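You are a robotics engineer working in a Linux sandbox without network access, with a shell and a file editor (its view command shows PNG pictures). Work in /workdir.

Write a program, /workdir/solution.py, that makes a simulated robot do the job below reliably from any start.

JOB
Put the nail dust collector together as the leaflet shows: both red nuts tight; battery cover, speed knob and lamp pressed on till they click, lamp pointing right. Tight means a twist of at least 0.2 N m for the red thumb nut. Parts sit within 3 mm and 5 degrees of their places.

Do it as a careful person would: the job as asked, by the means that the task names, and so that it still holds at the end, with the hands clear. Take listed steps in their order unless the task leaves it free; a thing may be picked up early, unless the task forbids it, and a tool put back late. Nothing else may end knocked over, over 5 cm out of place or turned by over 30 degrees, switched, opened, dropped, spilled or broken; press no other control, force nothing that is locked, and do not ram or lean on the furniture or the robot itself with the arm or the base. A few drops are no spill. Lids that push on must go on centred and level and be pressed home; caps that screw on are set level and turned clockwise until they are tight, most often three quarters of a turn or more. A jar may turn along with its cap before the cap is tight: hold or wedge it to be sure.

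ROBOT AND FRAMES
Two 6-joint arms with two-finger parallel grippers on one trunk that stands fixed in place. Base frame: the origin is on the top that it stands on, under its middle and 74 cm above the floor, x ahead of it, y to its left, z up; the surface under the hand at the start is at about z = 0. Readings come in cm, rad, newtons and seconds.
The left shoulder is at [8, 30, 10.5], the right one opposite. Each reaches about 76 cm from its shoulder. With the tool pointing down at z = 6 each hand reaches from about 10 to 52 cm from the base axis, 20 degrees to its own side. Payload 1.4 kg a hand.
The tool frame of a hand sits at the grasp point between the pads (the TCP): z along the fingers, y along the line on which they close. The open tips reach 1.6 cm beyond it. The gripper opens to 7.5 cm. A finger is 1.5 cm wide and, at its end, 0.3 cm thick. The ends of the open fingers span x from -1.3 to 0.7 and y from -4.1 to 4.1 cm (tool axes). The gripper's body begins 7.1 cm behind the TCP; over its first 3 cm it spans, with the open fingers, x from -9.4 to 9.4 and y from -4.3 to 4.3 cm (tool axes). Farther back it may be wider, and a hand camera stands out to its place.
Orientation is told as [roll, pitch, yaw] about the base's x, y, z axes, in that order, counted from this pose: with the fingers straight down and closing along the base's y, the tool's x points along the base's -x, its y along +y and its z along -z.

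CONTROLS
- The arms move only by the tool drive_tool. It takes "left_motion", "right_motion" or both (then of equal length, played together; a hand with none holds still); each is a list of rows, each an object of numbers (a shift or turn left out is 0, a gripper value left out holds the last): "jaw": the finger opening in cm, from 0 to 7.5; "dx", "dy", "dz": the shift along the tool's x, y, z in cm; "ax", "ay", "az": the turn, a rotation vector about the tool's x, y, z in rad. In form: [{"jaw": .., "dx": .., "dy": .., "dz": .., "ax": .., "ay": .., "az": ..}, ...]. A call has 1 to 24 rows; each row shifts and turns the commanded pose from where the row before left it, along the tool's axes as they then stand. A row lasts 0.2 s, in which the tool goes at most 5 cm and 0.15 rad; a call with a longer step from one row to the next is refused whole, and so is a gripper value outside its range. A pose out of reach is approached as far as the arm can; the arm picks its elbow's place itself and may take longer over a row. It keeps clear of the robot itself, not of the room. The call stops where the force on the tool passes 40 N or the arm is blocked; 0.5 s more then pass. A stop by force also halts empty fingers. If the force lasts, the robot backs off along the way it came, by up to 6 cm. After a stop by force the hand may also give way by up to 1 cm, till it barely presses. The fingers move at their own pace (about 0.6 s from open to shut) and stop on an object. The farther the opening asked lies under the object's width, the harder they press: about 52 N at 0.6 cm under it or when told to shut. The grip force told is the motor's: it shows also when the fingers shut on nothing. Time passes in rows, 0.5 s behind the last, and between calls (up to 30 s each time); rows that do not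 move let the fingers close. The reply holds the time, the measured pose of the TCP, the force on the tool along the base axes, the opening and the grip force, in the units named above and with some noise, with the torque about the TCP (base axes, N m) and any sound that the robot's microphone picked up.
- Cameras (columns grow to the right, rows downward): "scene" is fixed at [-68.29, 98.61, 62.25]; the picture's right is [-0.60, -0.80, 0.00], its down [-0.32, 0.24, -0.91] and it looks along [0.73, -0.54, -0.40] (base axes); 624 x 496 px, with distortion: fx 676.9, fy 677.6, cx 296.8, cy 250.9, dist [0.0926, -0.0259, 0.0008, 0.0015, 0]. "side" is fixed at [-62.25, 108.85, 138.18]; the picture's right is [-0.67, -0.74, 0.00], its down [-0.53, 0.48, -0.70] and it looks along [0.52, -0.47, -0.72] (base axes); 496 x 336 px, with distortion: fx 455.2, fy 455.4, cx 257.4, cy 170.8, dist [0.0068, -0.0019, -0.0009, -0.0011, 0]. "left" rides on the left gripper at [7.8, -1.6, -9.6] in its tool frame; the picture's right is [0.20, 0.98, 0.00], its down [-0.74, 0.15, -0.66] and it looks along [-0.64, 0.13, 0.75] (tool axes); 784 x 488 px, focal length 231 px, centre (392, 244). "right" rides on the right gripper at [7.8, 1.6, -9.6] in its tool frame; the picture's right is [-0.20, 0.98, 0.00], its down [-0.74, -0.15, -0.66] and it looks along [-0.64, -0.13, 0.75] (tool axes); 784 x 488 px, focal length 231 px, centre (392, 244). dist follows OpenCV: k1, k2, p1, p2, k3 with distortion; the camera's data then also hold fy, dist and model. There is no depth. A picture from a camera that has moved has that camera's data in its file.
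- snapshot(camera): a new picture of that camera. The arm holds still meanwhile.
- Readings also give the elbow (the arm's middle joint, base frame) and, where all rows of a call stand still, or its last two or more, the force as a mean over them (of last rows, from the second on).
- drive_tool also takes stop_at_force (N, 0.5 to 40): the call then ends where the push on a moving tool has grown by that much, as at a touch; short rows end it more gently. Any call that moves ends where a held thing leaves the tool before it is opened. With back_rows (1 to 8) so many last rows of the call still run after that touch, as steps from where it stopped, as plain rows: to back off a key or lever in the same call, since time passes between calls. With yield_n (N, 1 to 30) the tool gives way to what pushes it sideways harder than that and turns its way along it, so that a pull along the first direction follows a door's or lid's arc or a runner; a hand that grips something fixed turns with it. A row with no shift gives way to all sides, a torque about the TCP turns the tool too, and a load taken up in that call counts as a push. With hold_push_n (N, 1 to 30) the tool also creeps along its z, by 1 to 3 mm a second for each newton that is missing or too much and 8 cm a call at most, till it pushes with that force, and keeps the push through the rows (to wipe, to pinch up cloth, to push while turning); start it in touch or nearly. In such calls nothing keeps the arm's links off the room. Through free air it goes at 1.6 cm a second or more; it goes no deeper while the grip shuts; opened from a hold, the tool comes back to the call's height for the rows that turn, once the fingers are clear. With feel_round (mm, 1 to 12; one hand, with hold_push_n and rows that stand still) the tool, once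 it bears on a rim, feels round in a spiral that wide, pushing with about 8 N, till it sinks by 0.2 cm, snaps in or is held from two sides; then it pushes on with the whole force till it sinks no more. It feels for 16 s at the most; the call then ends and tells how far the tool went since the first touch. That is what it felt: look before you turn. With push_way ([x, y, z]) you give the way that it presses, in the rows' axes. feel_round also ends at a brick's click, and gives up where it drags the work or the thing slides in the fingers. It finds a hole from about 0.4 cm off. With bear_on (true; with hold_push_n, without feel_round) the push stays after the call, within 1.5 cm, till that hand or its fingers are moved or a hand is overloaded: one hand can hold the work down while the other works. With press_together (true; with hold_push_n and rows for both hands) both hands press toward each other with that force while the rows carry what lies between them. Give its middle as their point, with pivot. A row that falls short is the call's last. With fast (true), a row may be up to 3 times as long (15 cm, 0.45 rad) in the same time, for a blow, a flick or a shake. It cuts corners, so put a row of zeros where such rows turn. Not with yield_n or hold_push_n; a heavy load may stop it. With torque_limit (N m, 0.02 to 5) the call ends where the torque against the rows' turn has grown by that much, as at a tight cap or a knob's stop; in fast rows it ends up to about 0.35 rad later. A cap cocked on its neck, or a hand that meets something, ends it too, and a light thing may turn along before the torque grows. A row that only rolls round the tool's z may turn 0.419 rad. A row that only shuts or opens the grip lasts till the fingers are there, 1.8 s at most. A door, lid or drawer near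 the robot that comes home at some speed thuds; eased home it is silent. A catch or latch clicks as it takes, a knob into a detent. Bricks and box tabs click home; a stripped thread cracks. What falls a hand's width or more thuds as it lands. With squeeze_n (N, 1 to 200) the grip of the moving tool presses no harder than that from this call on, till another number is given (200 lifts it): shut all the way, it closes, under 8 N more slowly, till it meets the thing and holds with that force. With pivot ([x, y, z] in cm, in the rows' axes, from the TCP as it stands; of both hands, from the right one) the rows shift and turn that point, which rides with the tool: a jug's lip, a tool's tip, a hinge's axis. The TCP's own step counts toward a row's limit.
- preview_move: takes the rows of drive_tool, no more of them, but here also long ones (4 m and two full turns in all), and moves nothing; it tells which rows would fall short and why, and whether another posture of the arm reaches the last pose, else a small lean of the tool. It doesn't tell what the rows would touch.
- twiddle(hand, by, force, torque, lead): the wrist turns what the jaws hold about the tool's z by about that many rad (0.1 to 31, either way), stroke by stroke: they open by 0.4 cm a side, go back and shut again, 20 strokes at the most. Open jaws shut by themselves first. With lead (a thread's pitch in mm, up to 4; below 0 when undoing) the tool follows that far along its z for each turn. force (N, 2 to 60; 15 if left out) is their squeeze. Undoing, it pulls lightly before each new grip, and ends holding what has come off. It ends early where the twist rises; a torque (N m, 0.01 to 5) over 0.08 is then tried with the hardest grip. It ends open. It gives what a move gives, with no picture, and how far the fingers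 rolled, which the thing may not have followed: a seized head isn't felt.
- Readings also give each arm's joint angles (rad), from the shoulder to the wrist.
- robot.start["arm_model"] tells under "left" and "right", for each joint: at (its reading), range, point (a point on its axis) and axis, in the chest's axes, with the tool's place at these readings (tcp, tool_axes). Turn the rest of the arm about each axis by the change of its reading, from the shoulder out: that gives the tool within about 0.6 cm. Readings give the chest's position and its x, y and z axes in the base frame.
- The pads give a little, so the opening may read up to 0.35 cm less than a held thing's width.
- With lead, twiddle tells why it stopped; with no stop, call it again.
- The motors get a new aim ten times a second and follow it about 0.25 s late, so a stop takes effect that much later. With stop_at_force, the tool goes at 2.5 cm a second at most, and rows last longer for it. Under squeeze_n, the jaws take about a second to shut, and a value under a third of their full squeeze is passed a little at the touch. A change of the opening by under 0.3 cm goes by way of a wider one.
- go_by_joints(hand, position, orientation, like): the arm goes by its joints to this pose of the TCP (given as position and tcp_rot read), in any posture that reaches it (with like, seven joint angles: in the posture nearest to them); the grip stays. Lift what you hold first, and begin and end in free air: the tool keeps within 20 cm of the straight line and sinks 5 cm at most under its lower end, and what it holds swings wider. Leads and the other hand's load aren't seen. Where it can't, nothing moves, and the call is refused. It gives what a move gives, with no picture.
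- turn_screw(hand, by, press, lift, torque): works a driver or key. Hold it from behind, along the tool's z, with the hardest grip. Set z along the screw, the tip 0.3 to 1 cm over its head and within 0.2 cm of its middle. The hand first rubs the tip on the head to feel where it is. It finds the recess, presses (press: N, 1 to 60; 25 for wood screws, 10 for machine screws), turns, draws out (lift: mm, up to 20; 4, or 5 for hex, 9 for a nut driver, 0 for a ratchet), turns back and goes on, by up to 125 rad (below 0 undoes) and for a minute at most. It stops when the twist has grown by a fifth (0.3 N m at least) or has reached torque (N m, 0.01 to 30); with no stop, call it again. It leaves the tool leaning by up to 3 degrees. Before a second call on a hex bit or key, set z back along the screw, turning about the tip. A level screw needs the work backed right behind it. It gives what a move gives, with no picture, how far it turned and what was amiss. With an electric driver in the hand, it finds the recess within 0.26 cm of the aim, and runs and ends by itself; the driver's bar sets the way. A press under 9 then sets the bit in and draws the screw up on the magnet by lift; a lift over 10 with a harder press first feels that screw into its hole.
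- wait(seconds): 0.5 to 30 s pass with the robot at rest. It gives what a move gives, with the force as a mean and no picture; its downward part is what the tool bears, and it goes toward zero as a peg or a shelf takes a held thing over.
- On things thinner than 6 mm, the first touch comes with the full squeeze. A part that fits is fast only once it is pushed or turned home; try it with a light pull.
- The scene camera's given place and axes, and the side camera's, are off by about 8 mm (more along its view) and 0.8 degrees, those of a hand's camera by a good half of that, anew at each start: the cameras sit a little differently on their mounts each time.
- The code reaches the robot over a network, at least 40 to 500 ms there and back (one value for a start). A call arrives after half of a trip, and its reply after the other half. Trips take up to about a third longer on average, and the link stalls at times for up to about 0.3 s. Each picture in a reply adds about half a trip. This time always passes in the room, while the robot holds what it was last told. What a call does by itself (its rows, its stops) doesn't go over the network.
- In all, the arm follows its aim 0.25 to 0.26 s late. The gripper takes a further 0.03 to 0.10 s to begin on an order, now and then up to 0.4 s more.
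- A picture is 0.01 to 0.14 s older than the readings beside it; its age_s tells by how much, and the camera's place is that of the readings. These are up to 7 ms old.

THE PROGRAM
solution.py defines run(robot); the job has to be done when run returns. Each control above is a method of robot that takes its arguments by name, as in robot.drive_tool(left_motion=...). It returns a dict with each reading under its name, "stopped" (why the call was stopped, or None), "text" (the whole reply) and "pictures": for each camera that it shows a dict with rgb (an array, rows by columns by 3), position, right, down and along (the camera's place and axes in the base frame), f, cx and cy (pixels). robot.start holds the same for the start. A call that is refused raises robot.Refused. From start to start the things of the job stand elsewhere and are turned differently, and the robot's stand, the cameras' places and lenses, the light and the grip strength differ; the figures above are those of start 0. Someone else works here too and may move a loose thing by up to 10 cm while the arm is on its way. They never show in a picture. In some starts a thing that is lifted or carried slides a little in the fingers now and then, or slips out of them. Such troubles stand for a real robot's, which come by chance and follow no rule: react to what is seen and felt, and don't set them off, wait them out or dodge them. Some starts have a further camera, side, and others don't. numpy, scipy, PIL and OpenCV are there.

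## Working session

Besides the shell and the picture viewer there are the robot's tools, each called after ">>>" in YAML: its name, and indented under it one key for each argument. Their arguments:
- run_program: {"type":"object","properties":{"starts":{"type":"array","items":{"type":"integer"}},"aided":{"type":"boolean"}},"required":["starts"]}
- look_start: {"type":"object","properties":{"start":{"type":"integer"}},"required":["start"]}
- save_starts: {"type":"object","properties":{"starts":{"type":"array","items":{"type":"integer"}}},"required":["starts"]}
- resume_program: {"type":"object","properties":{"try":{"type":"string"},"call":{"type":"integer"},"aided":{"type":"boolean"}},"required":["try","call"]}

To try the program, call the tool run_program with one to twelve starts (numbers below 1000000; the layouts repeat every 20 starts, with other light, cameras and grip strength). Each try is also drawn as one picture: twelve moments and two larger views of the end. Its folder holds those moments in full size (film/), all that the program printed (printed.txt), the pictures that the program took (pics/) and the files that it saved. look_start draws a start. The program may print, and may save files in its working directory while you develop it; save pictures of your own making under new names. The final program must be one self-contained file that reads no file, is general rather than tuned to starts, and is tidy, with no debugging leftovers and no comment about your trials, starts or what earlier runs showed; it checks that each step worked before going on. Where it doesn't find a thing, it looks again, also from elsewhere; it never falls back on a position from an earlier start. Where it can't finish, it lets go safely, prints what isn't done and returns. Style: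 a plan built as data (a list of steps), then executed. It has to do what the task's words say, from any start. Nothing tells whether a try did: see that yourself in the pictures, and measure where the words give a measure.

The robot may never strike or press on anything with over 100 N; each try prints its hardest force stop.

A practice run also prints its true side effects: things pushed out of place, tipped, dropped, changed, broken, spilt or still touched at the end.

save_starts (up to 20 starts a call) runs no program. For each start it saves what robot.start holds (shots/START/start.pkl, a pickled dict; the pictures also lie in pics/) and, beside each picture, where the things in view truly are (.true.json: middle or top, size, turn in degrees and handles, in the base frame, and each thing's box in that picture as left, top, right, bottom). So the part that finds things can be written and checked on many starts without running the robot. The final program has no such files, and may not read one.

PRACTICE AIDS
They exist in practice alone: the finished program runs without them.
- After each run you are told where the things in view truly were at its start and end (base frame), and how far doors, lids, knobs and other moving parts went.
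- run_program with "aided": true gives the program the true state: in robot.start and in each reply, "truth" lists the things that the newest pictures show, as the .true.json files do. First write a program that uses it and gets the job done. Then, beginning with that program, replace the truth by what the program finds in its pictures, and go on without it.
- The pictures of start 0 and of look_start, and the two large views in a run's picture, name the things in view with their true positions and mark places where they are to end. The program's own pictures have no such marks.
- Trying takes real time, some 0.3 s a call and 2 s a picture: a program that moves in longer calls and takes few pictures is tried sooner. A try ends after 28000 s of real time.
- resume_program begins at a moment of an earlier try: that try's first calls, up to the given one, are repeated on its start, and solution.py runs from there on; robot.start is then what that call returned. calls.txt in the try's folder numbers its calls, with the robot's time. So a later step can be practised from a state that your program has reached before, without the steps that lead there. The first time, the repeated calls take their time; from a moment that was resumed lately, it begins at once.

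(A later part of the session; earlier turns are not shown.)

View /workdir/v/a.png

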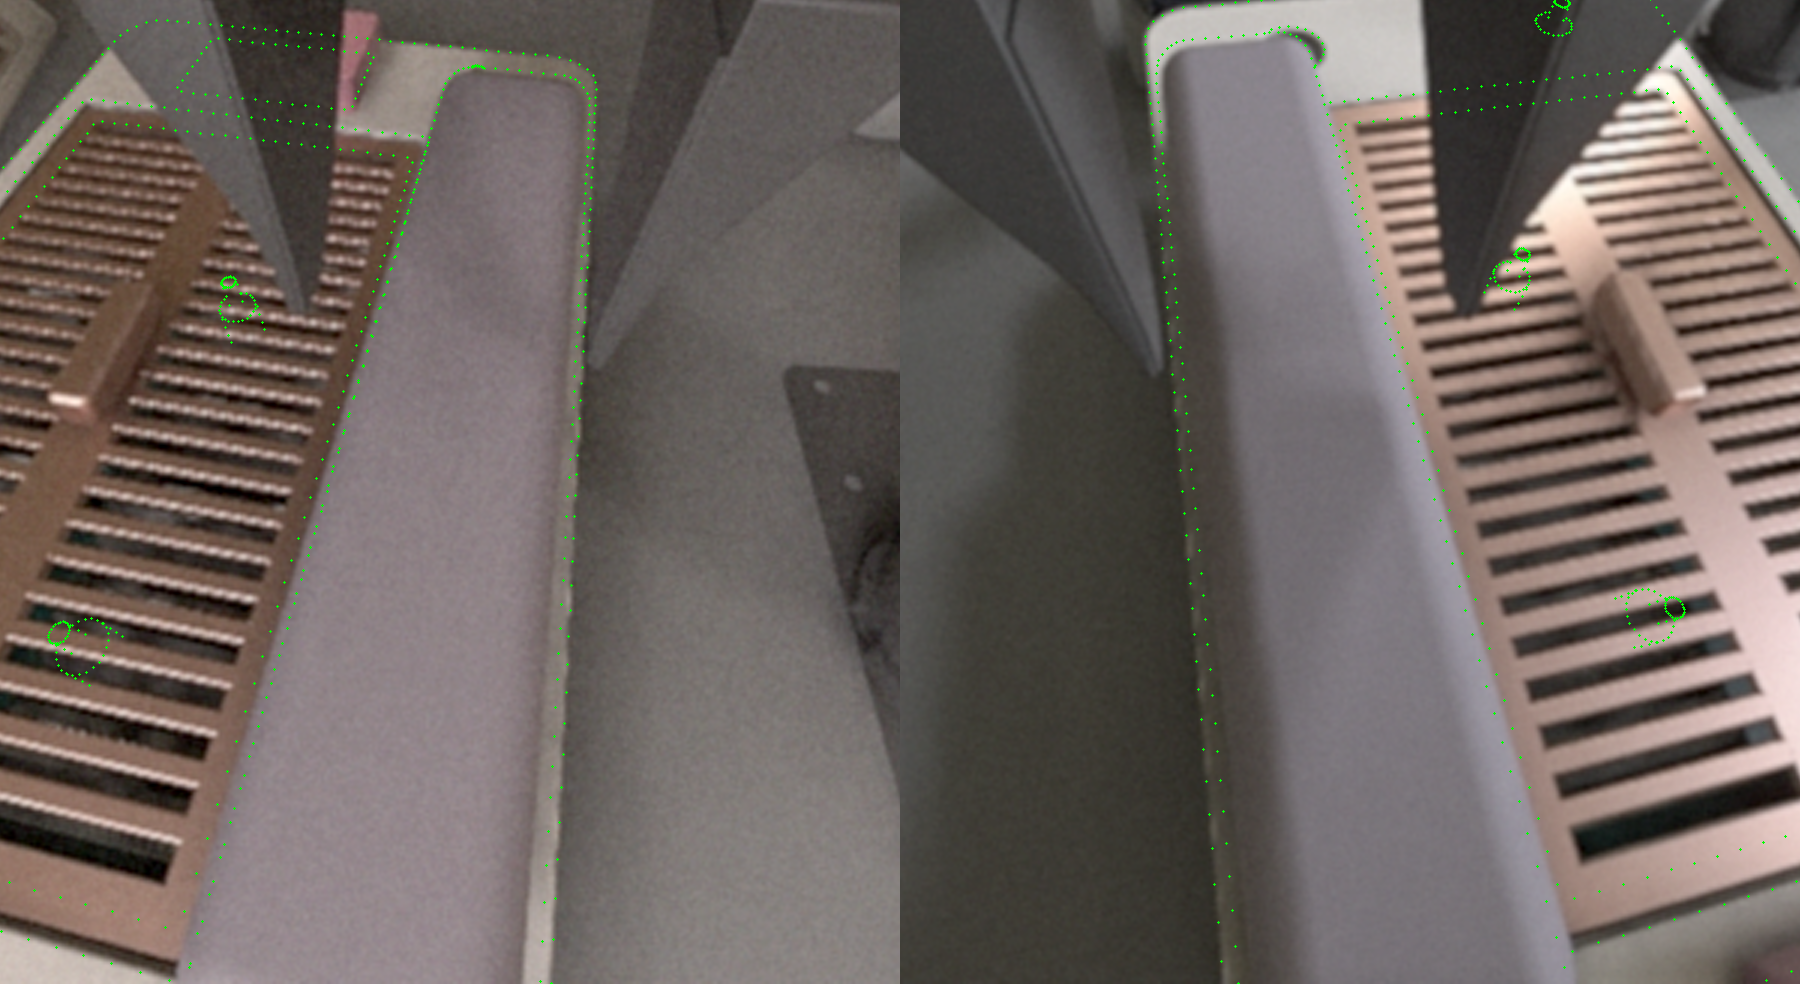

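```bash
cd /workdir && wc -l src/*.py && cat src/a_geometry.py src/b_kinematics.py src/c_shapes.py
```

```text
   98 src/a_geometry.py
   58 src/b_kinematics.py
  215 src/c_shapes.py
  155 src/d_arm.py
  205 src/e_vision.py
  189 src/f_scene.py
   78 src/g_finder.py
   80 src/h_parts.py
  197 src/i_planner.py
   92 src/j_driver.py
  359 src/k_job.py
   54 src/l_plan.py
 1780 total
"""Puts the nail dust collector together with two arms and their hand cameras.

The hand cameras survey the table, which also calibrates the arms. Each part is then
fetched, lined up with its place by eye, seated by feel and checked in a new picture.
Lengths are in cm and angles in rad; a pose is a 4 x 4 matrix, a twist is (shift, turn).
"""
import itertools
import re
from contextlib import suppress
from copy import copy
from dataclasses import dataclass, replace

import cv2
import numpy as np
from scipy.linalg import block_diag
from scipy.sparse import csr_matrix
from scipy.sparse.csgraph import dijkstra
from scipy.spatial import ConvexHull, KDTree
from scipy.spatial.transform import Rotation

DEG = np.pi / 180
X, Y, Z = 0, 1, 2


class Trouble(Exception):
    """Something did not work as intended."""


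# ---------------------------------------------------------------- geometry

def shift(x=0.0, y=0.0, z=0.0):
    offset = np.stack(np.broadcast_arrays(x, y, z), -1)
    pose = np.tile(np.eye(4), offset.shape[:-1] + (1, 1))
    pose[..., :3, 3] = offset
    return pose


def turn(axis, angle):
    pose = np.tile(np.eye(4), np.shape(angle) + (1, 1))
    a, b = (axis + 1) % 3, (axis + 2) % 3
    pose[..., a, a] = pose[..., b, b] = np.cos(angle)
    pose[..., b, a] = np.sin(angle)
    pose[..., a, b] = -np.sin(angle)
    return pose


def inv(pose):
    return np.linalg.inv(pose)


def apply(pose, points):
    return np.asarray(points) @ np.swapaxes(pose[..., :3, :3], -1, -2) + pose[..., None, :3, 3]


def carry(pose, balls):
    """Moves balls, given as rows of (x, y, z, radius)."""
    centres = apply(pose, balls[:, :3])
    return np.concatenate([centres, np.broadcast_to(balls[:, 3:], centres.shape[:-1] + (1,))], -1)


def from_twist(twist):
    twist = np.asarray(twist, float)
    pose = shift(*twist.T[:3])
    pose[..., :3, :3] = Rotation.from_rotvec(twist[..., 3:]).as_matrix()
    return pose


def to_twist(pose):
    return np.concatenate([pose[..., :3, 3], Rotation.from_matrix(pose[..., :3, :3]).as_rotvec()], -1)


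def adjoint(pose):
    """Carries a twist from the pose's own axes into those of its parent."""
    axes = pose[:3, :3]
    return np.block([[axes, np.cross(pose[:3, 3], axes.T).T], [np.zeros((3, 3)), axes]])


def norm(vectors):
    return np.linalg.norm(vectors, axis=-1)


def unit(vectors):
    return vectors / (norm(vectors)[..., None] + 1e-12)


def wrap(angle, period=2 * np.pi):
    return (angle + period / 2) % period - period / 2


def spread(shifts, degrees):
    """Covariance of a twist with these standard deviations."""
    return np.diag(np.r_[np.ones(3) * shifts, np.ones(3) * degrees * DEG] ** 2)


def lattice(*axes):
    return np.stack(np.meshgrid(*axes, indexing="ij"), -1).reshape(-1, len(axes))


# ---------------------------------------------------------------- kinematics

SIDES = {"left": 1, "right": -1}
LINKS = shift(*np.array([[0, 0, 0], [2, 0, 0], [0, 0, 26.4], [-6, 0, 24.5], [0, 0, 7.4], [0, 0, 0],
                         [4.4, 0, 16.63]]).T)
AXES = (Z, Y, Y, Y, X, Z)
LOWEST = np.array([-2.58, -1.535, 0.47, -1.535, -1.535, -2.059])
HIGHEST = np.array([2.58, 2.059, 3.054, 1.535, 1.535, 2.059])
STIFFNESS = np.array([80, 80, 80, 10, 10, 10])
DOWN = turn(Y, np.pi)


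def chain(foot, joints, links=LINKS):
    """The poses of the six joints and of the tool."""
    poses = [foot]
    for link, axis, angle in zip(links, AXES, np.moveaxis(joints, -1, 0)):
        poses.append(poses[-1] @ link @ turn(axis, angle))
    return poses[1:] + [poses[-1] @ links[6]]


def posture(swing, reach, height, lean, roll, spin):
    """Joint angles for a wrist at this reach and height from the foot; NaN if too far."""
    upper, fore = LINKS[2, Z, 3], norm(LINKS[3, :3, 3])
    x = reach - LINKS[1, X, 3] - LINKS[4, Z, 3] * np.sin(lean)
    z = height + LINKS[4, Z, 3] * np.cos(lean)
    cosine = (x * x + z * z - upper ** 2 - fore ** 2) / (2 * upper * fore)
    bend = np.arccos(np.where(abs(cosine) < 1, cosine, np.nan))
    shoulder = np.arctan2(x, z) - np.arctan2(fore * np.sin(bend), upper + fore * cosine)
    elbow = bend - np.arctan2(LINKS[3, X, 3], LINKS[3, Z, 3])
    return np.stack(np.broadcast_arrays(swing, shoulder, elbow, np.pi - lean - shoulder - elbow, roll, spin), -1)


def solve(foot, tool):
    """Joint angles at which the motors read this tool pose."""
    wrist = inv(foot) @ tool @ inv(LINKS[6])
    x, y, z = np.moveaxis(wrist[..., :3, 3], -1, 0)
    swing = np.arctan2(y, x)
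    m = turn(Z, -swing) @ wrist
    return posture(swing, np.hypot(x, y), z, np.arctan2(m[..., X, Z], -m[..., Z, Z]),
                   np.arcsin(np.clip(-m[..., Y, Z], -1, 1)), np.arctan2(m[..., Y, X], m[..., Y, Y]))


def withdrawn(joints, up, back, max_pitch):
    """This posture with the wrist raised and drawn in; the hand leans outwards where it has to."""
    x, y, z = np.moveaxis(chain(np.eye(4), joints)[4][..., :3, 3], -1, 0)
    swing, shoulder, elbow, pitch, roll, spin = np.moveaxis(joints, -1, 0)
    moved = posture(swing, np.hypot(x, y) - back, z + up, np.pi - shoulder - elbow - pitch, roll, spin)
    moved[..., 3] = np.minimum(moved[..., 3], np.maximum(pitch, max_pitch))
    return moved


def windup(joints, lever, force):
    """How far each joint's aim must lead for the tool to push down with this force at a point of its own."""
    *poses, tool = chain(np.eye(4), joints)
    point = apply(tool, [lever])[0]
    return [np.cross(point - pose[:3, 3], [0, 0, -force / 100]) @ pose[:3, axis] for pose, axis in zip(poses, AXES)] / STIFFNESS


# ---------------------------------------------------------------- shapes

def ring(half_x, half_y, radius, z, at=(0, 0)):
    """Outline of a level rectangle with rounded corners."""
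    arc = np.linspace(0, np.pi / 2, 7) if radius else np.zeros(1)
    if radius >= max(half_x, half_y):
        arc = arc[:-1]
    return np.vstack([
        np.c_[at[0] + sx * (half_x - radius) + radius * np.cos(arc + k * np.pi / 2),
              at[1] + sy * (half_y - radius) + radius * np.sin(arc + k * np.pi / 2), np.full(len(arc), z)]
        for k, (sx, sy) in enumerate(((1, 1), (-1, 1), (-1, -1), (1, -1)))])


def box(half_x, half_y, bottom, top, radius=0.0, at=(0, 0)):
    return np.array([ring(half_x, half_y, radius, z, at) for z in (bottom, top)])


def cushion(half_x, half_y, bottom, top, radius, bevel, at=(0, 0)):
    """A box with all its edges rounded off."""
    arc = np.linspace(0, np.pi / 2, 5)
    insets, drops = bevel * (1 - np.cos(arc)), bevel * (1 - np.sin(arc))
    return np.array([ring(half_x - i, half_y - i, max(radius - i, 0.02), z, at)
                     for i, z in zip(np.r_[insets[::-1], insets], np.r_[bottom + drops[::-1], top - drops])])


def lathe(*profile, at=(0, 0)):
    return np.array([ring(radius, radius, radius, z, at) for radius, z in profile])


class Shape:
    """Edges to look for, coloured spots, and convex solids that hide things and must not be hit."""

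    def __init__(self, step=0.3):
        self.step = step
        self.edges = np.zeros((0, 14))
        self.solids = []
        self.radius = 0
        self.colour, self.spots = None, np.zeros((0, 3))

    points = property(lambda self: self.edges[:, 0:3])
    outline = property(lambda self: self.points[::len(self.edges) // 70 + 1])
    tangents = property(lambda self: self.edges[:, 3:6])
    sharp = property(lambda self: self.edges[:, 12] > 0)
    weights = property(lambda self: self.edges[:, 13])

    def line(self, start, end, weight=1.0, faces=None):
        """Adds an edge between two faces, given by their normals."""
        start, way = np.array(start, float), np.subtract(end, start)
        count = max(1, int(norm(way) / self.step + 0.5))
        faces = np.array([[0, 0, 1], [0, 0, -1]] if faces is None else faces)
        rest = np.r_[unit(way), faces.ravel(), faces[0] @ faces[1] < 0.75, weight * norm(way) / count]
        points = start + np.outer((np.arange(count) + 0.5) / count, way)
        if weight:
            self.edges = np.vstack([self.edges, np.c_[points, np.tile(rest, (count, 1))]])
        return self

    def loop(self, points, weight=1.0):
        for start, end in zip(points, np.roll(points, -1, 0)):
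            self.line(start, end, weight)
        return self

    def solid(self, points):
        points = np.reshape(points, (-1, 3))
        planes = ConvexHull(points).equations
        planes = planes[np.unique(planes.round(3), axis=0, return_index=True)[1]]
        middle = (points.max(0) + points.min(0)) / 2
        self.solids.append((planes, middle, norm(points - middle).max()))
        self.radius = max(self.radius, norm(points).max())
        return self

    def body(self, rings, weight=1.0, foot=0.5, head=1.0, solid=True):
        """Adds a stack of rings with all its edges; the end rings count `foot` and `head` times as much."""
        beside = np.roll(rings, -1, 1)
        up = unit(np.cross(rings[0], beside[0]).sum(0)) * np.ones_like(rings[0])
        faces = np.array([-up, *unit(np.cross(beside[1:] - rings[:-1], rings[1:] - beside[:-1])), up])
        for k, m in np.ndindex(rings.shape[:2]):
            self.line(rings[k, m], beside[k, m], weight * {0: foot, len(rings) - 1: head}.get(k, 1), faces[[k, k + 1], m])
            if k:
                self.line(rings[k - 1, m], rings[k, m], weight, faces[k, [m - 1, m]])
        return self.solid(rings) if solid else self

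    def paint(self, colour, xs, ys, z):
        self.colour, self.spots = colour, np.vstack([self.spots, lattice(xs, ys, [z])])
        return self

    def hides(self, eye, points, margin=-0.03):
        hidden = np.zeros(len(points), bool)
        rays = eye - points
        for planes, middle, radius in self.solids:
            near = np.flatnonzero(ray_gap(eye, points, middle[None])[:, 0] < radius + margin)
            outside = points[near] @ planes[:, :3].T + planes[:, 3] - margin
            rate = rays[near] @ planes[:, :3].T + 1e-12
            entry = np.where(rate < 0, -outside / rate, 0).max(1, initial=0)
            hidden[near] |= entry < np.where(rate > 0, -outside / rate, 1).min(1, initial=1)
        return hidden

    def distance(self, points, limit):
        """A lower bound on each point's distance from the shape, up to the limit."""
        gaps = np.full(len(points), float(limit))
        close = np.flatnonzero(norm(points) < self.radius + limit)
        for planes, middle, radius in self.solids:
            near = close[norm(points[close] - middle) < radius + gaps[close]]
            gaps[near] = np.minimum(gaps[near], (points[near] @ planes[:, :3].T + planes[:, 3]).max(1))
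        return gaps

    def facing(self, eye):
        """Indices of the creases and outlines that show from this place."""
        first, second = (((eye - self.points) * self.edges[:, i:i + 3]).sum(1) > 0 for i in (6, 9))
        index = np.flatnonzero(np.where(self.sharp, first | second, first ^ second))
        return index[~self.hides(eye, self.points[index])]


def ray_gap(eye, points, centres):
    """How closely each line of sight passes each centre."""
    rays, offsets = points - eye, centres - eye
    along = unit(rays) @ offsets.T
    reached = np.clip(along, 0, norm(rays)[:, None])
    return np.sqrt(np.maximum((offsets ** 2).sum(1) - 2 * along * reached + reached ** 2, 0))


DECK = 8.54
WELL = (0, -2.475)
STUDS = ((-5.94, -2.475), (5.94, -2.475))
BAY = (-13.65, -2.475)
SHAFT = (13.65, -5.44)
REST_PINS = ((-6.93, 7.12), (6.93, 7.12))
LAMP_PIN = (-13.65, 5.55)
BRUSH_HOLE = (13.65, 4.94)
FLOOR, BOSS_TOP, STUD_TOP, LEDGE, BAY_FLOOR, REBATE = 0.9, 3.02, 4.58, 5.2, 7.52, 7.93


def housing_shape():
    shape = Shape(0.5).body(box(16.6, 10.06, 0, DECK, 1.74), foot=0.1, solid=False)
    shape.loop(ring(10.7, 6.75, 0, DECK, WELL)).loop(ring(10.2, 6.26, 0, REBATE, WELL), 0.5)
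    shape.loop(ring(1.9, 3.53, 0, DECK, BAY)).loop(ring(1.28, 1.28, 1.28, DECK, BRUSH_HOLE))
    for side in (-1, 1):
        shape.solid(box(3.18, 10.03, 0, REBATE, 1.7, (side * 13.4, 0)))
        shape.solid(box(2.93, 10.03, 0, DECK, 1.7, (side * 13.66, 0)))
        shape.solid(box(10.24, 0.29, 0, LEDGE, at=(0, WELL[1] + side * 6.06)))
    shape.solid(box(14, 2.87, 0, DECK, at=(0, 7.16))).solid(box(14, 0.39, 0, DECK, at=(0, -9.64)))
    shape.solid(box(14, 3.11, 0, REBATE, at=(0, 6.92))).solid(box(14, 0.63, 0, REBATE, at=(0, -9.39)))
    pins = [(at, 0.39, DECK, DECK + 0.81) for at in REST_PINS] + [(at, 0.29, DECK, DECK + 1) for at in (SHAFT, LAMP_PIN)]
    pins += [(at, 0.7, FLOOR, BOSS_TOP) for at in STUDS] + [(at, 0.26, BOSS_TOP, STUD_TOP) for at in STUDS]
    for at, radius, bottom, top in pins:
        shape.body(lathe((radius, bottom), (radius, top), at=at), 0.3, foot=0)
    for at in (SHAFT, LAMP_PIN):
        shape.loop(ring(0.7, 0.7, 0.7, DECK + 0.03, at))
    return shape.paint("white", (-13, 13), (-8, 2, 8), DECK).paint("white", (-4, 4), (7,), DECK)


def leaflet_shape():
    board = apply(shift(0, -9.4, 0.3) @ turn(X, 62 * DEG), box(21, 14.85, -0.2, 0, at=(0, 14.85)))
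    shape = Shape(1.0).loop(board[1]).solid([*board[1], (-21, 9.7, 0), (21, 9.7, 0)])
    return shape.paint("paper", (-18, 0, 18), (-8.5,), 2.0)


def fan_shape():
    shape = Shape().body(box(4.37, 4.37, 0, 2.41, 0.62)).loop(ring(4.12, 4.12, 4.12, 2.41), 0.3)
    shape.body(lathe((1.8, 2.41), (1.8, 3.91)), foot=0)
    for side in (-1, 1):
        shape.body(box(1.5, 1.17, 2.03, 2.41, at=(side * 5.53, 0)))
        shape.loop(ring(0.36, 0.36, 0.36, 2.41, (side * 5.94, 0)), 0.5)
    return shape.paint("black", (-3.6, 3.6), (-3.6, 3.6), 2.45).paint("black", (-5, 5), (0,), 2.45)


def filter_shape():
    shape = Shape(0.4).body(box(10.17, 6.19, 0, 1.17), foot=1).body(box(2.43, 0.49, 1.17, 2.47), foot=0)
    for side in (-1, 1):
        shape.loop(ring(9.65, 2.53, 0, 1.17, (0, side * 3.14)))
    return shape.paint("teal", (-9.9, -5, 5, 9.9), (-5.9, 0, 5.9), 1.2)


def grille_shape():
    shape = Shape(0.4).body(box(10.66, 6.69, 0, 0.4, 0.32)).body(box(1.95, 0.43, 0.4, 1.75), foot=0.2)
    return shape.paint("copper", (-10.2, -5, 5, 10.2), (-6.3, 0, 6.3), 0.4)


def battery_shape():
    return Shape().body(cushion(1.81, 3.47, 0, 2.27, 0.33, 0.28)).paint("blue", (-1.2, 1.2), (-2.8, 0, 2.8), 2.25)


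def cover_shape():
    return Shape().body(box(2.21, 3.85, 0, 1.64, 0.38)).paint("pink", (-1.5, 1.5), (-3, 0, 3), 1.67)


def knob_shape():
    return Shape().body(lathe((1.32, 0), (1.28, 1.42), (1.12, 1.7))).paint("pink", (-0.5, 0.5), (-0.5, 0.5), 1.2)


def nut_shape():
    shape = Shape().body(lathe((1.28, 0.57), (1.21, 1.6)), foot=1).body(lathe((0.8, 0), (0.8, 0.6)), 0.5)
    return shape.loop(ring(0.32, 0.32, 0.32, 1.6), 0.5).paint("red", (-0.5, 0.5), (-0.5, 0.5), 1.2)


def rest_shape():
    shape = Shape(0.4).body(box(10.9, 2.25, 0, 1.1, 1.15), foot=0.7, head=0)
    shape.body(cushion(11.05, 2.38, 1.04, 3.39, 1.04, 0.99), foot=0)
    return shape.paint("mauve", (-9, -3, 3, 9), (-0.8, 0.8), 2.45)


def brush_shape():
    shape = Shape().body(lathe((1.18, 0), (1.18, 3.36)))
    shape.body(lathe((1.18, 3.36), (1.53, 4.6), (1.77, 5.3), (1.8, 5.8), (1.62, 6.2), (1.1, 6.59), (0.2, 6.77)), foot=0)
    return shape.paint("purple", (-0.7, 0.7), (-0.7, 0.7), 5.6)


def lamp_shape():
    shape = Shape().body(lathe((1.71, 0), (1.71, 0.42), (1.11, 2.05)), foot=0.8, head=0)
    shape.body(lathe((1.11, 2.0), (1.11, 2.72), (1.06, 2.84), (0.93, 2.92)), foot=0)
    shape.body(lathe((0.27, 2.9), (0.27, 8)), 0.4, foot=0, head=0)
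    shape.body(cushion(1.72, 0.91, 8.96, 9.8, 0.34, 0.32, (3.32, 0)), foot=1)
    shape.solid([[x, y, z] for x, z in ((-0.28, 8), (0.28, 8), (0.3, 9.3), (1.6, 9.7), (1.6, 9.1)) for y in (-0.28, 0.28)])
    return shape.paint("white", (-0.7, 0.7), (-0.7, 0.7), 1.2).paint("white", (2.4, 3.3, 4.2), (0,), 9.5)
```

```bash
cd /workdir && cat src/d_arm.py src/e_vision.py
```

```text
# ---------------------------------------------------------------- the arms

TIP = 1.6
MAX_JAW = 7.5
STICKING = 0.35 * DEG
FINGER_TIP = [[0.46, 0, 1.6], [0.46, 0.26, 1.6], [-0.8, 0, 1.6], [-0.8, 0.26, 1.6]]
FINGER_WAIST = [[0.48, 0, -1.13], [0.48, 0.74, -1.13], [-2.8, 0, -1.13], [-2.8, 0.4, -1.13]]
FINGER_ROOT = [[0.5, 0, -4.8], [0.5, 2.3, -4.8], [-5.6, 0, -4.8], [-5.6, 1.8, -4.8]]
FINGER = (Shape().solid(FINGER_TIP + FINGER_WAIST).solid(FINGER_WAIST + FINGER_ROOT)
          .solid(box(3.7, 1.25, -6.9, -4.8, at=(-3.15, 1.25))))
PALM = Shape().solid(box(3.9, 4.9, -10, -6.3, at=(-3.3, 0)))
# Balls (x, y, z, radius) that cover the links, by their place in the chain.
LINK_BALLS = {
    0: [(0, 0, -7, 4.2), (2, 0, 0, 4.8)],
    1: [(0, 0, z, 4.0) for z in (6, 11, 16, 21)] + [(0, 0, 26.4, 5.5)],
    2: [(-4, 0, 3, 4.8)] + [(-6, 0, z, 3.8) for z in (8, 12, 16, 20)] + [(-6, 0, 24.5, 4.4)],
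    3: [(0, 0, 7.4, 4.2), (-6, 0, 7.4, 4.4)],
    5: [(0, 0, 4.5, 3.4)],
    6: [(-3, y, -6, 4.8) for y in (-3.5, 3.5)] + [(-1, y, -1, 2.6) for y in (-3.8, 3.8)] + [(8, 0, -10.3, 3), (4, 0, -10.5, 1.5)],
}
FEET = np.array([(6.7, 30 * side + y, 4.7, 3.8) for side in SIDES.values() for y in np.linspace(-7.7, 7.7, 9)])
MAST = Shape().solid(lathe((5.5, 0), (5, 6))).solid([ring(3.5, 3.5, 3.5, 6), ring(3.5, 3.5, 3.5, 60, (-15, 0))])
# Errors of such an arm, typical and their deviation: the joints' zeros, their sag per N m and
# their play (degrees); then the twists of the foot, of five links and of the tool (cm, degrees).
ERROR_UNITS = np.ravel([[DEG] * 6] * 3 + [[1, 1, 1, DEG, DEG, DEG]] * 7)
TYPICAL_ERRORS = ERROR_UNITS * np.ravel(
    [[0, 0.4, -0.1, 0, 0, 0], [0, 0.01, 0.05, 0.43, 0.96, 0], [-0.11, -0.03, -0.01, -0.01, -0.02, 0],
     [0.25, 0, -0.4, 0, -0.9, 0]] + [[0] * 6] * 5 + [[0.07, 0, -0.2, 0, 0, 0]])
ERROR_DEVIATIONS = ERROR_UNITS * np.ravel(
    [[0.4, 0.5, 0.6, 2.3, 1.6, 3], [0, 0.03, 0.03, 0.06, 0.08, 0], [0.03] * 6, [1, 0.45, 0.25, 0.25, 0.3, 0]]
    + [[0.12, 0.04, 0.12, 0.1, 0.1, 0.1]] * 5 + [[0.1, 0.05, 0.1, 0.17, 0.15, 0.4]])


def finger_outline(side, gap):
    """The edges of both fingers as a hand's own camera sees them."""
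    blade = [(0.48, 2.28, -4.81), (0.48, 0.74, -1.13), (0.46, 0.26, 1.6), (0.43, 0, 1.6), (-0.79, 0, 1.57),
             (-4.09, 0, -2.83)]
    strokes = [(-side, [(-1.01, 2.48, -6.11), (0.53, 2.5, -6.09)] + blade), (-side, [(0.53, 2.5, -6.09), (0.51, 0, -6.22)]),
               (side, [(0.3, 2.47, -6.18)] + blade), (side, [(0.56, -3.5, -6.32), (0.57, -1.4, -6.32)])]
    shape = Shape(0.22)
    for sign, stroke in strokes:
        for start, end in itertools.pairwise((np.array(stroke) + [0, gap / 2, 0]) * [1, sign, 1]):
            shape.line(start, end)
    return shape


def hand_solids(gap):
    """(shape, pose in the tool's axes) of the palm and the fingers."""
    return [(PALM, np.eye(4))] + [(FINGER, np.diag([1, side, 1, 1]) @ shift(y=gap / 2)) for side in (1, -1)]


def hand_probes(side, gap):
    """Balls (x, y, z, radius) in the tool's axes that stand for a hand when room is checked."""
    levels = np.array([FINGER_TIP, FINGER_WAIST, FINGER_ROOT])
    finger = np.vstack([*np.linspace(levels[0], levels[1], 4)[:-1], *np.linspace(levels[1], levels[2], 4)]) + [0, gap / 2, 0]
    palm = lattice(np.linspace(-7.2, 0.6, 5), np.linspace(-1, 1, 9) * max(4.9, gap / 2 + 2.5), [-6.3])
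    points = np.vstack([finger, finger * [1, -1, 1], palm])
    return np.vstack([np.c_[points, np.zeros(len(points))], (8.4, -1.7 * side, -10.3, 2.1), (4, 0, -10.5, 1.5)])


def weight_torques(joints):
    """Torque of the arm's own weight on each joint, in N m."""
    poses = chain(np.eye(4), joints)
    at, along = [pose[..., :3, 3] for pose in poses], poses[6][..., :3, Z]
    masses = ((1, 1.4, (at[1] + at[2]) / 2), (2, 1.0, (at[2] + at[3]) / 2), (3, 0.47, (at[3] + at[4]) / 2),
              (4, 0.4, at[4] + 3 * along), (5, 0.6, at[4] + 8 * along))
    return np.stack([sum((np.cross(centre - at[j], [0, 0, -0.098 * kg]) * poses[j][..., :3, axis]).sum(-1)
                         for link, kg, centre in masses if link >= j) for j, axis in enumerate(AXES)], -1)


def camera_pose(picture):
    pose = shift(*picture["position"])
    pose[:3, :3] = Rotation.from_matrix(np.transpose([picture[key] for key in ("right", "down", "along")])).as_matrix()
    return pose


class Arm:
    """Readings, commanded posture and calibration of one arm."""

    def __init__(self, hand, start):
        self.hand = hand
        self.foot = shift(6, 30 * SIDES[hand], 10.5)
        self.parked = posture(SIDES[hand] * 1.0, 21, 31, 0.4, 0, 0)
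        self.errors = TYPICAL_ERRORS
        self.play = np.zeros(6)
        self.joints = self.aim = self.passed = solve(self.foot, self.read_pose(start))
        self.told_mount = self.mount = inv(self.read_pose(start)) @ camera_pose(start["pictures"][hand])
        self.nudge, self.nudged_at = np.zeros(6), self.joints
        self.blocked = np.zeros((0, 6))
        self.note(start)

    def read_pose(self, reply):
        roll, pitch, yaw = reply[self.hand + "_tcp_rot"]
        return shift(*reply[self.hand + "_position"]) @ turn(Z, yaw) @ turn(Y, pitch) @ turn(X, roll) @ DOWN

    def note(self, reply):
        self.joints = solve(self.foot, self.read_pose(reply))
        self.gap = reply[self.hand + "_finger_gap"]
        self.squeeze = reply[self.hand + "_gripper_force"]
        self.torque = np.array(reply[self.hand + "_ft_torque"])
        self.pass_through(self.joints)

    def pass_through(self, joints):
        """Keeps track of the side of its play on which each joint lies."""
        self.play = np.clip(self.play + (joints - self.passed) / (0.13 * DEG), -1, 1)
        self.passed = joints

    @property
    def limits(self):
        """The range of the readings within which the joints truly stay off their stops."""
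        return LOWEST - np.minimum(self.errors[:6], 0), HIGHEST - np.maximum(self.errors[:6], 0)

    def leeway(self, joints):
        """Angle left to the nearest joint limit; negative if the posture is impossible."""
        lowest, highest = self.limits
        return np.nan_to_num(np.minimum(joints - lowest, highest - joints), nan=-9).min(-1)

    def motor_pose(self, joints):
        return chain(self.foot, joints)[-1]

    def model(self, joints, play, errors=None):
        """Where the tool truly is when the motors read these angles."""
        zero, sag, slack, *twists = np.split(self.errors if errors is None else errors, 10, -1)
        links = [link @ from_twist(twist) for link, twist in zip(LINKS, twists)]
        return chain(self.foot, joints + zero + sag * weight_torques(joints) + slack * play, links)[-1]

    def tool_at(self, joints):
        """The model, corrected near the posture of the last picture by what that picture showed."""
        nearness = np.exp(-(norm(joints - self.nudged_at) / 0.5) ** 2)
        return self.model(joints, self.play) @ from_twist(self.nudge * nearness[..., None])

    @property
    def pose(self):
        return self.tool_at(self.joints)

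    def joints_for(self, tool):
        """Motor angles that truly put the tool at this pose; NaN where it is out of reach."""
        joints = solve(self.foot, tool)
        for _ in range(3):
            known = np.where(np.isnan(joints), self.joints, joints)
            joints = solve(self.foot, tool @ inv(self.tool_at(known)) @ self.motor_pose(known))
        return joints

    def rough_joints_for(self, tool):
        """The same within a degree, quickly."""
        zero, _, _, foot, *_, tip = np.split(self.errors, 10)
        return solve(self.foot @ from_twist(foot), tool @ inv(from_twist(tip))) - zero

    def balls(self, joints, links, as_read=False):
        """The balls that cover these links, where they truly are or else where the motors read them."""
        errors = self.errors * (not as_read)
        poses = chain(self.foot @ from_twist(errors[18:24]), joints + errors[:6])
        return np.concatenate([carry(poses[k], np.array(LINK_BALLS[k])) for k in links], -2)


# ---------------------------------------------------------------- pictures

# A colour is (lightness over the table's, red over green, blue over green) as logarithms: middle, leeway.
COLOURS = {
    "white": ((0.8, 0.02, -0.02), (0.5, 0.12, 0.16)),
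    "paper": ((0.4, 0.04, -0.08), (0.9, 0.2, 0.3)),
    "black": ((-0.8, 0, 0), (0.6, 0.15, 0.2)),
    "teal": ((0.3, -0.46, -0.03), (0.8, 0.22, 0.18)),
    "copper": ((0.5, 0.2, -0.1), (1.0, 0.14, 0.18)),
    "blue": ((-0.1, -0.46, 0.6), (0.8, 0.3, 0.3)),
    "mauve": ((0.15, 0.06, 0.08), (0.5, 0.1, 0.14)),
    "red": ((-0.2, 1.02, -0.1), (0.9, 0.35, 0.25)),
    "pink": ((0.4, 0.38, 0.1), (0.7, 0.15, 0.15)),
    "purple": ((0, 0.36, 0.5), (0.7, 0.18, 0.2)),
}


def likeness(colour, rgb, table_tone):
    red, green, blue = np.moveaxis(np.log(rgb + np.float32(5)), -1, 0)
    values = ((red + green + blue) / 3 - table_tone, red - green, blue - green)
    return np.exp(-0.5 * sum(((value - middle) / leeway) ** 2 for value, middle, leeway in zip(values, *COLOURS[colour])))


def sample(image, pixels):
    return cv2.remap(image, pixels.astype(np.float32), None, cv2.INTER_LINEAR)


def edge_field(image, blur, faint):
    """Edge direction (as a doubled angle) at each pixel, fading out where the contrast is faint."""
    image = cv2.GaussianBlur(image, (0, 0), blur)
    gx, gy = cv2.Sobel(image, -1, 1, 0, scale=blur / 8), cv2.Sobel(image, -1, 0, 1, scale=blur / 8)
    xx, yy, xy = (cv2.transform(a * b, np.ones((1, 3))) for a, b in ((gx, gx), (gy, gy), (gx, gy)))
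    return np.dstack([xx - yy, 2 * xy]) / (xx + yy + faint ** 2)[..., None]


@dataclass
class Sighting:
    """What one picture says about the twist between a shape's expected and its true pose."""
    twist: np.ndarray
    info: np.ndarray
    pull: np.ndarray
    match: float
    tint: float
    length: float


class View:
    """One picture of a hand camera, with the state of the arms when it was taken."""

    def __init__(self, arm, picture, arms):
        self.arm, self.rgb, self.focal = arm, picture["rgb"], picture["f"]
        self.centre = np.array([picture["cx"], picture["cy"]]) - 0.5
        self.size = np.array(self.rgb.shape[1::-1])
        self.joints = arm.joints
        self.play, self.nudge = arm.play, np.zeros(6)
        self.own_hand = hand_solids(arm.gap)
        self.balls = np.vstack([each.balls(each.joints, [k for k in LINK_BALLS if k < 6 or each is not arm]) for each in arms])
        table = apply(inv(self.camera), lattice(np.arange(5, 68, 3.0), np.arange(-60, 61, 3.0), [0]))
        table = sample(self.rgb, self.project(table)[None])[0][~self.hides(table)]
        self.table_tone = float(np.log(np.median(table if len(table) > 20 else self.rgb) + 5))

    @property
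    def tool(self):
        return self.arm.model(self.joints, self.play) @ from_twist(self.nudge)

    @property
    def camera(self):
        return self.tool @ self.arm.mount

    def tones(self):
        """The picture on a scale on which equal contrasts give equal steps."""
        return cv2.LUT(self.rgb, np.log(np.arange(256, dtype=np.float32) + 60))

    def project(self, points):
        return points[..., :2] / np.maximum(points[..., 2:], 0.01) * self.focal + self.centre

    def rays(self, pixels):
        return unit(np.c_[(pixels - self.centre) / self.focal, np.ones(len(pixels))])

    def hides(self, points, bodies=()):
        """Which points (in the camera's axes) lie outside the picture, or behind the robot or the bodies."""
        tool = self.tool
        camera = tool @ self.arm.mount
        hidden = (abs(self.project(points) - self.centre) > self.size / 2 - 5).any(1)
        hidden |= (ray_gap(np.zeros(3), points, apply(inv(camera), self.balls[:, :3])) < self.balls[:, 3]).any(1)
        for shape, pose in [(s, tool @ p) for s, p in self.own_hand] + list(bodies):
            into = inv(pose) @ camera
            hidden |= shape.hides(into[:3, 3], apply(into, points), 0.1)
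        return hidden

    def shows(self, points, bodies):
        """How sharply each point of the base frame shows."""
        points = apply(inv(self.camera), points)
        return ~self.hides(points, bodies) / np.maximum(norm(points), 25) ** 2

    def trace(self, shape, index, pose):
        """Pixels, unit normals and weights of edge samples, and how a twist moves them along the normals."""
        points, tangents = apply(pose, shape.points[index]), shape.tangents[index] @ pose[:3, :3].T
        depth = points[:, 2:]
        along = (tangents[:, :2] * depth - points[:, :2] * tangents[:, 2:]) * self.focal / depth ** 2
        normals = unit(along)[:, ::-1] * [-1, 1]
        slope = np.c_[normals, -(normals * points[:, :2]).sum(1) / depth[:, 0]] * self.focal / depth @ pose[:3, :3]
        return (self.project(points), normals, shape.weights[index] * norm(along),
                np.c_[slope, np.cross(shape.points[index], slope)])

    def sight(self, shape, pose, doubt, hides):
        """Fits the shape's edges near this pose, whose twist has the covariance `doubt`."""
        def showing(at):
            index = shape.facing(inv(at)[:3, 3])
            return index[~hides(apply(at, shape.points[index]))]

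        index = showing(pose)
        if len(index) < 12:
            return None
        tones = self.tones()
        twist = self.hunt(tones, shape, index, pose, doubt)
        index = showing(pose @ from_twist(twist))
        if len(index) < 12:
            return None
        tones = cv2.GaussianBlur(tones, (0, 0), 0.7)
        for reach in (5, 4, 3, 2.5, 2.5, 2.5):
            pixels, normals, lengths, slopes = self.trace(shape, index, pose @ from_twist(twist))
            offsets, strengths = nearest_edges(tones, pixels, normals, reach)
            weights = 0.4 * lengths * strengths / (1 + (3 * offsets / reach) ** 2) ** 2
            info = slopes.T @ (slopes * weights[:, None])
            pull = slopes.T @ (weights * offsets) + info @ twist
            twist = np.linalg.solve(info + inv(2 * doubt), pull)
        match = np.average(strengths * (abs(offsets) < 1), weights=lengths)
        return Sighting(twist, info, pull, match, self.tint(shape, pose @ from_twist(twist), hides), lengths.sum())

    def tint(self, shape, pose, hides):
        """How well the colour at the shape's spots fits; 0.5 if none of them shows."""
        spots = apply(pose, shape.spots)
        showing = ~hides(spots)
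        if not showing.any():
            return 0.5
        return likeness(shape.colour, sample(self.rgb, self.project(spots[None, showing])), self.table_tone).mean()

    def hunt(self, tones, shape, index, pose, doubt):
        """The twist, among many drawn from the doubt, under which most edges run as expected."""
        random = np.random.default_rng(0)
        index = random.permutation(index)[:160]
        pixels, normals, lengths, slopes = self.trace(shape, index, pose)
        blur = np.sqrt(np.average(((slopes @ doubt) * slopes).sum(1), weights=lengths))
        low = np.clip(pixels.min(0) - 6 * blur - 10, 0, self.size - 20).astype(int)
        high = np.clip(pixels.max(0) + 6 * blur + 10, low + 20, self.size).astype(int)
        tones = tones[low[1]:high[1], low[0]:high[0]]
        doubled = np.c_[normals[:, 0] ** 2 - normals[:, 1] ** 2, 2 * normals.prod(1)].astype(np.float32)
        root = np.linalg.cholesky(doubt)
        best, width = np.zeros((1, 6)), 1.6
        while blur * width > 0.9:
            draws = np.vstack([best, best[random.integers(len(best), size=700)] + width * random.normal(size=(700, 6))])
            points = apply((pose @ from_twist(draws @ root.T)).astype(np.float32), shape.points[index].astype(np.float32))
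            found = sample(edge_field(tones, np.clip(blur * width / 4, 0.9, 3.5), 0.015), self.project(points) - low)
            agreement = np.maximum(np.einsum("dpk,pk->dp", found, doubled), 0) ** 2
            score = agreement @ lengths / lengths.sum() - 0.002 * (draws ** 2).sum(1)
            best, width = draws[np.argsort(-score)[:15]], width / 2.2
        return root @ best[0]


def nearest_edges(tones, pixels, normals, reach):
    """Offset along each normal to the likeliest edge within reach, and how sure that edge is."""
    steps = np.arange(-reach - 1, reach + 1.01, 0.5)
    across = pixels[:, None] + steps[:, None] * normals[:, None]
    along = normals[:, None, ::-1] * [1, -1]
    lanes = [sample(tones, across + k * along) for k in (-1.3, 0, 1.3)]
    profile = sum(lanes) / 3
    lengthwise = norm(lanes[2] - lanes[0])[:, 1:-1] / 2.6
    contrast = np.maximum(norm(profile[:, 2:] - profile[:, :-2]), 1e-6) / 0.035
    parallel = (contrast * 0.035 > 2 * lengthwise)[:, 1:-1]
    before, here, after = contrast[:, :-2], contrast[:, 1:-1], contrast[:, 2:]
    offsets = steps[2:-2] + np.clip(0.25 * (before - after) / np.minimum(before - 2 * here + after, -1e-6), -0.5, 0.5)
    peaks = np.where((here > before) & (here >= after) & parallel, here, 0)
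    best = np.arange(len(pixels)), (peaks / (peaks + 2) * np.exp(-(steps[2:-2] / reach) ** 2)).argmax(1)
    return offsets[best], peaks[best] ** 2 / (peaks[best] ** 2 + 1)


def calibrate_mount(views):
    """Finds how a camera sits on its hand from where the fingers show in its pictures."""
    arm = views[0].arm
    outline, to_tool = finger_outline(SIDES[arm.hand], arm.gap), adjoint(arm.told_mount)
    doubt = to_tool @ spread(0.35, 0.22) @ to_tool.T
    sightings = [view.sight(outline, inv(arm.told_mount), doubt, lambda points: points[:, Z] < 0) for view in views]
    best = sorted(sightings, key=lambda sighting: sighting.match)[len(views) // 3:]
    twist = np.linalg.solve(sum(s.info for s in best) / 3 + inv(doubt), sum(s.pull for s in best) / 3)
    arm.mount = inv(from_twist(twist)) @ arm.told_mount


def shared_features(views):
    """For pairs of pictures: their numbers and the rays to the features that show in both."""
    sift, matcher, found = cv2.SIFT_create(600, contrastThreshold=0.015), cv2.BFMatcher(), []
    for view in views:
        points, descriptors = sift.detectAndCompute(cv2.cvtColor(view.rgb, cv2.COLOR_RGB2GRAY), None)
        rays = view.rays(np.reshape([point.pt for point in points], (-1, 2)))
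        free = ~view.hides(100 * rays)
        found.append((rays[free], descriptors[free] if free.any() else []))
    for (i, (rays_i, marks_i)), (j, (rays_j, marks_j)) in itertools.combinations(enumerate(found), 2):
        if min(len(marks_i), len(marks_j)) < 12:
            continue
        pairs = np.array([(a.queryIdx, a.trainIdx) for a, b in matcher.knnMatch(marks_i, marks_j, 2)
                          if a.distance < 0.7 * b.distance])
        if len(pairs) >= 12:
            yield i, j, rays_i[pairs[:, 0]], rays_j[pairs[:, 1]]
```

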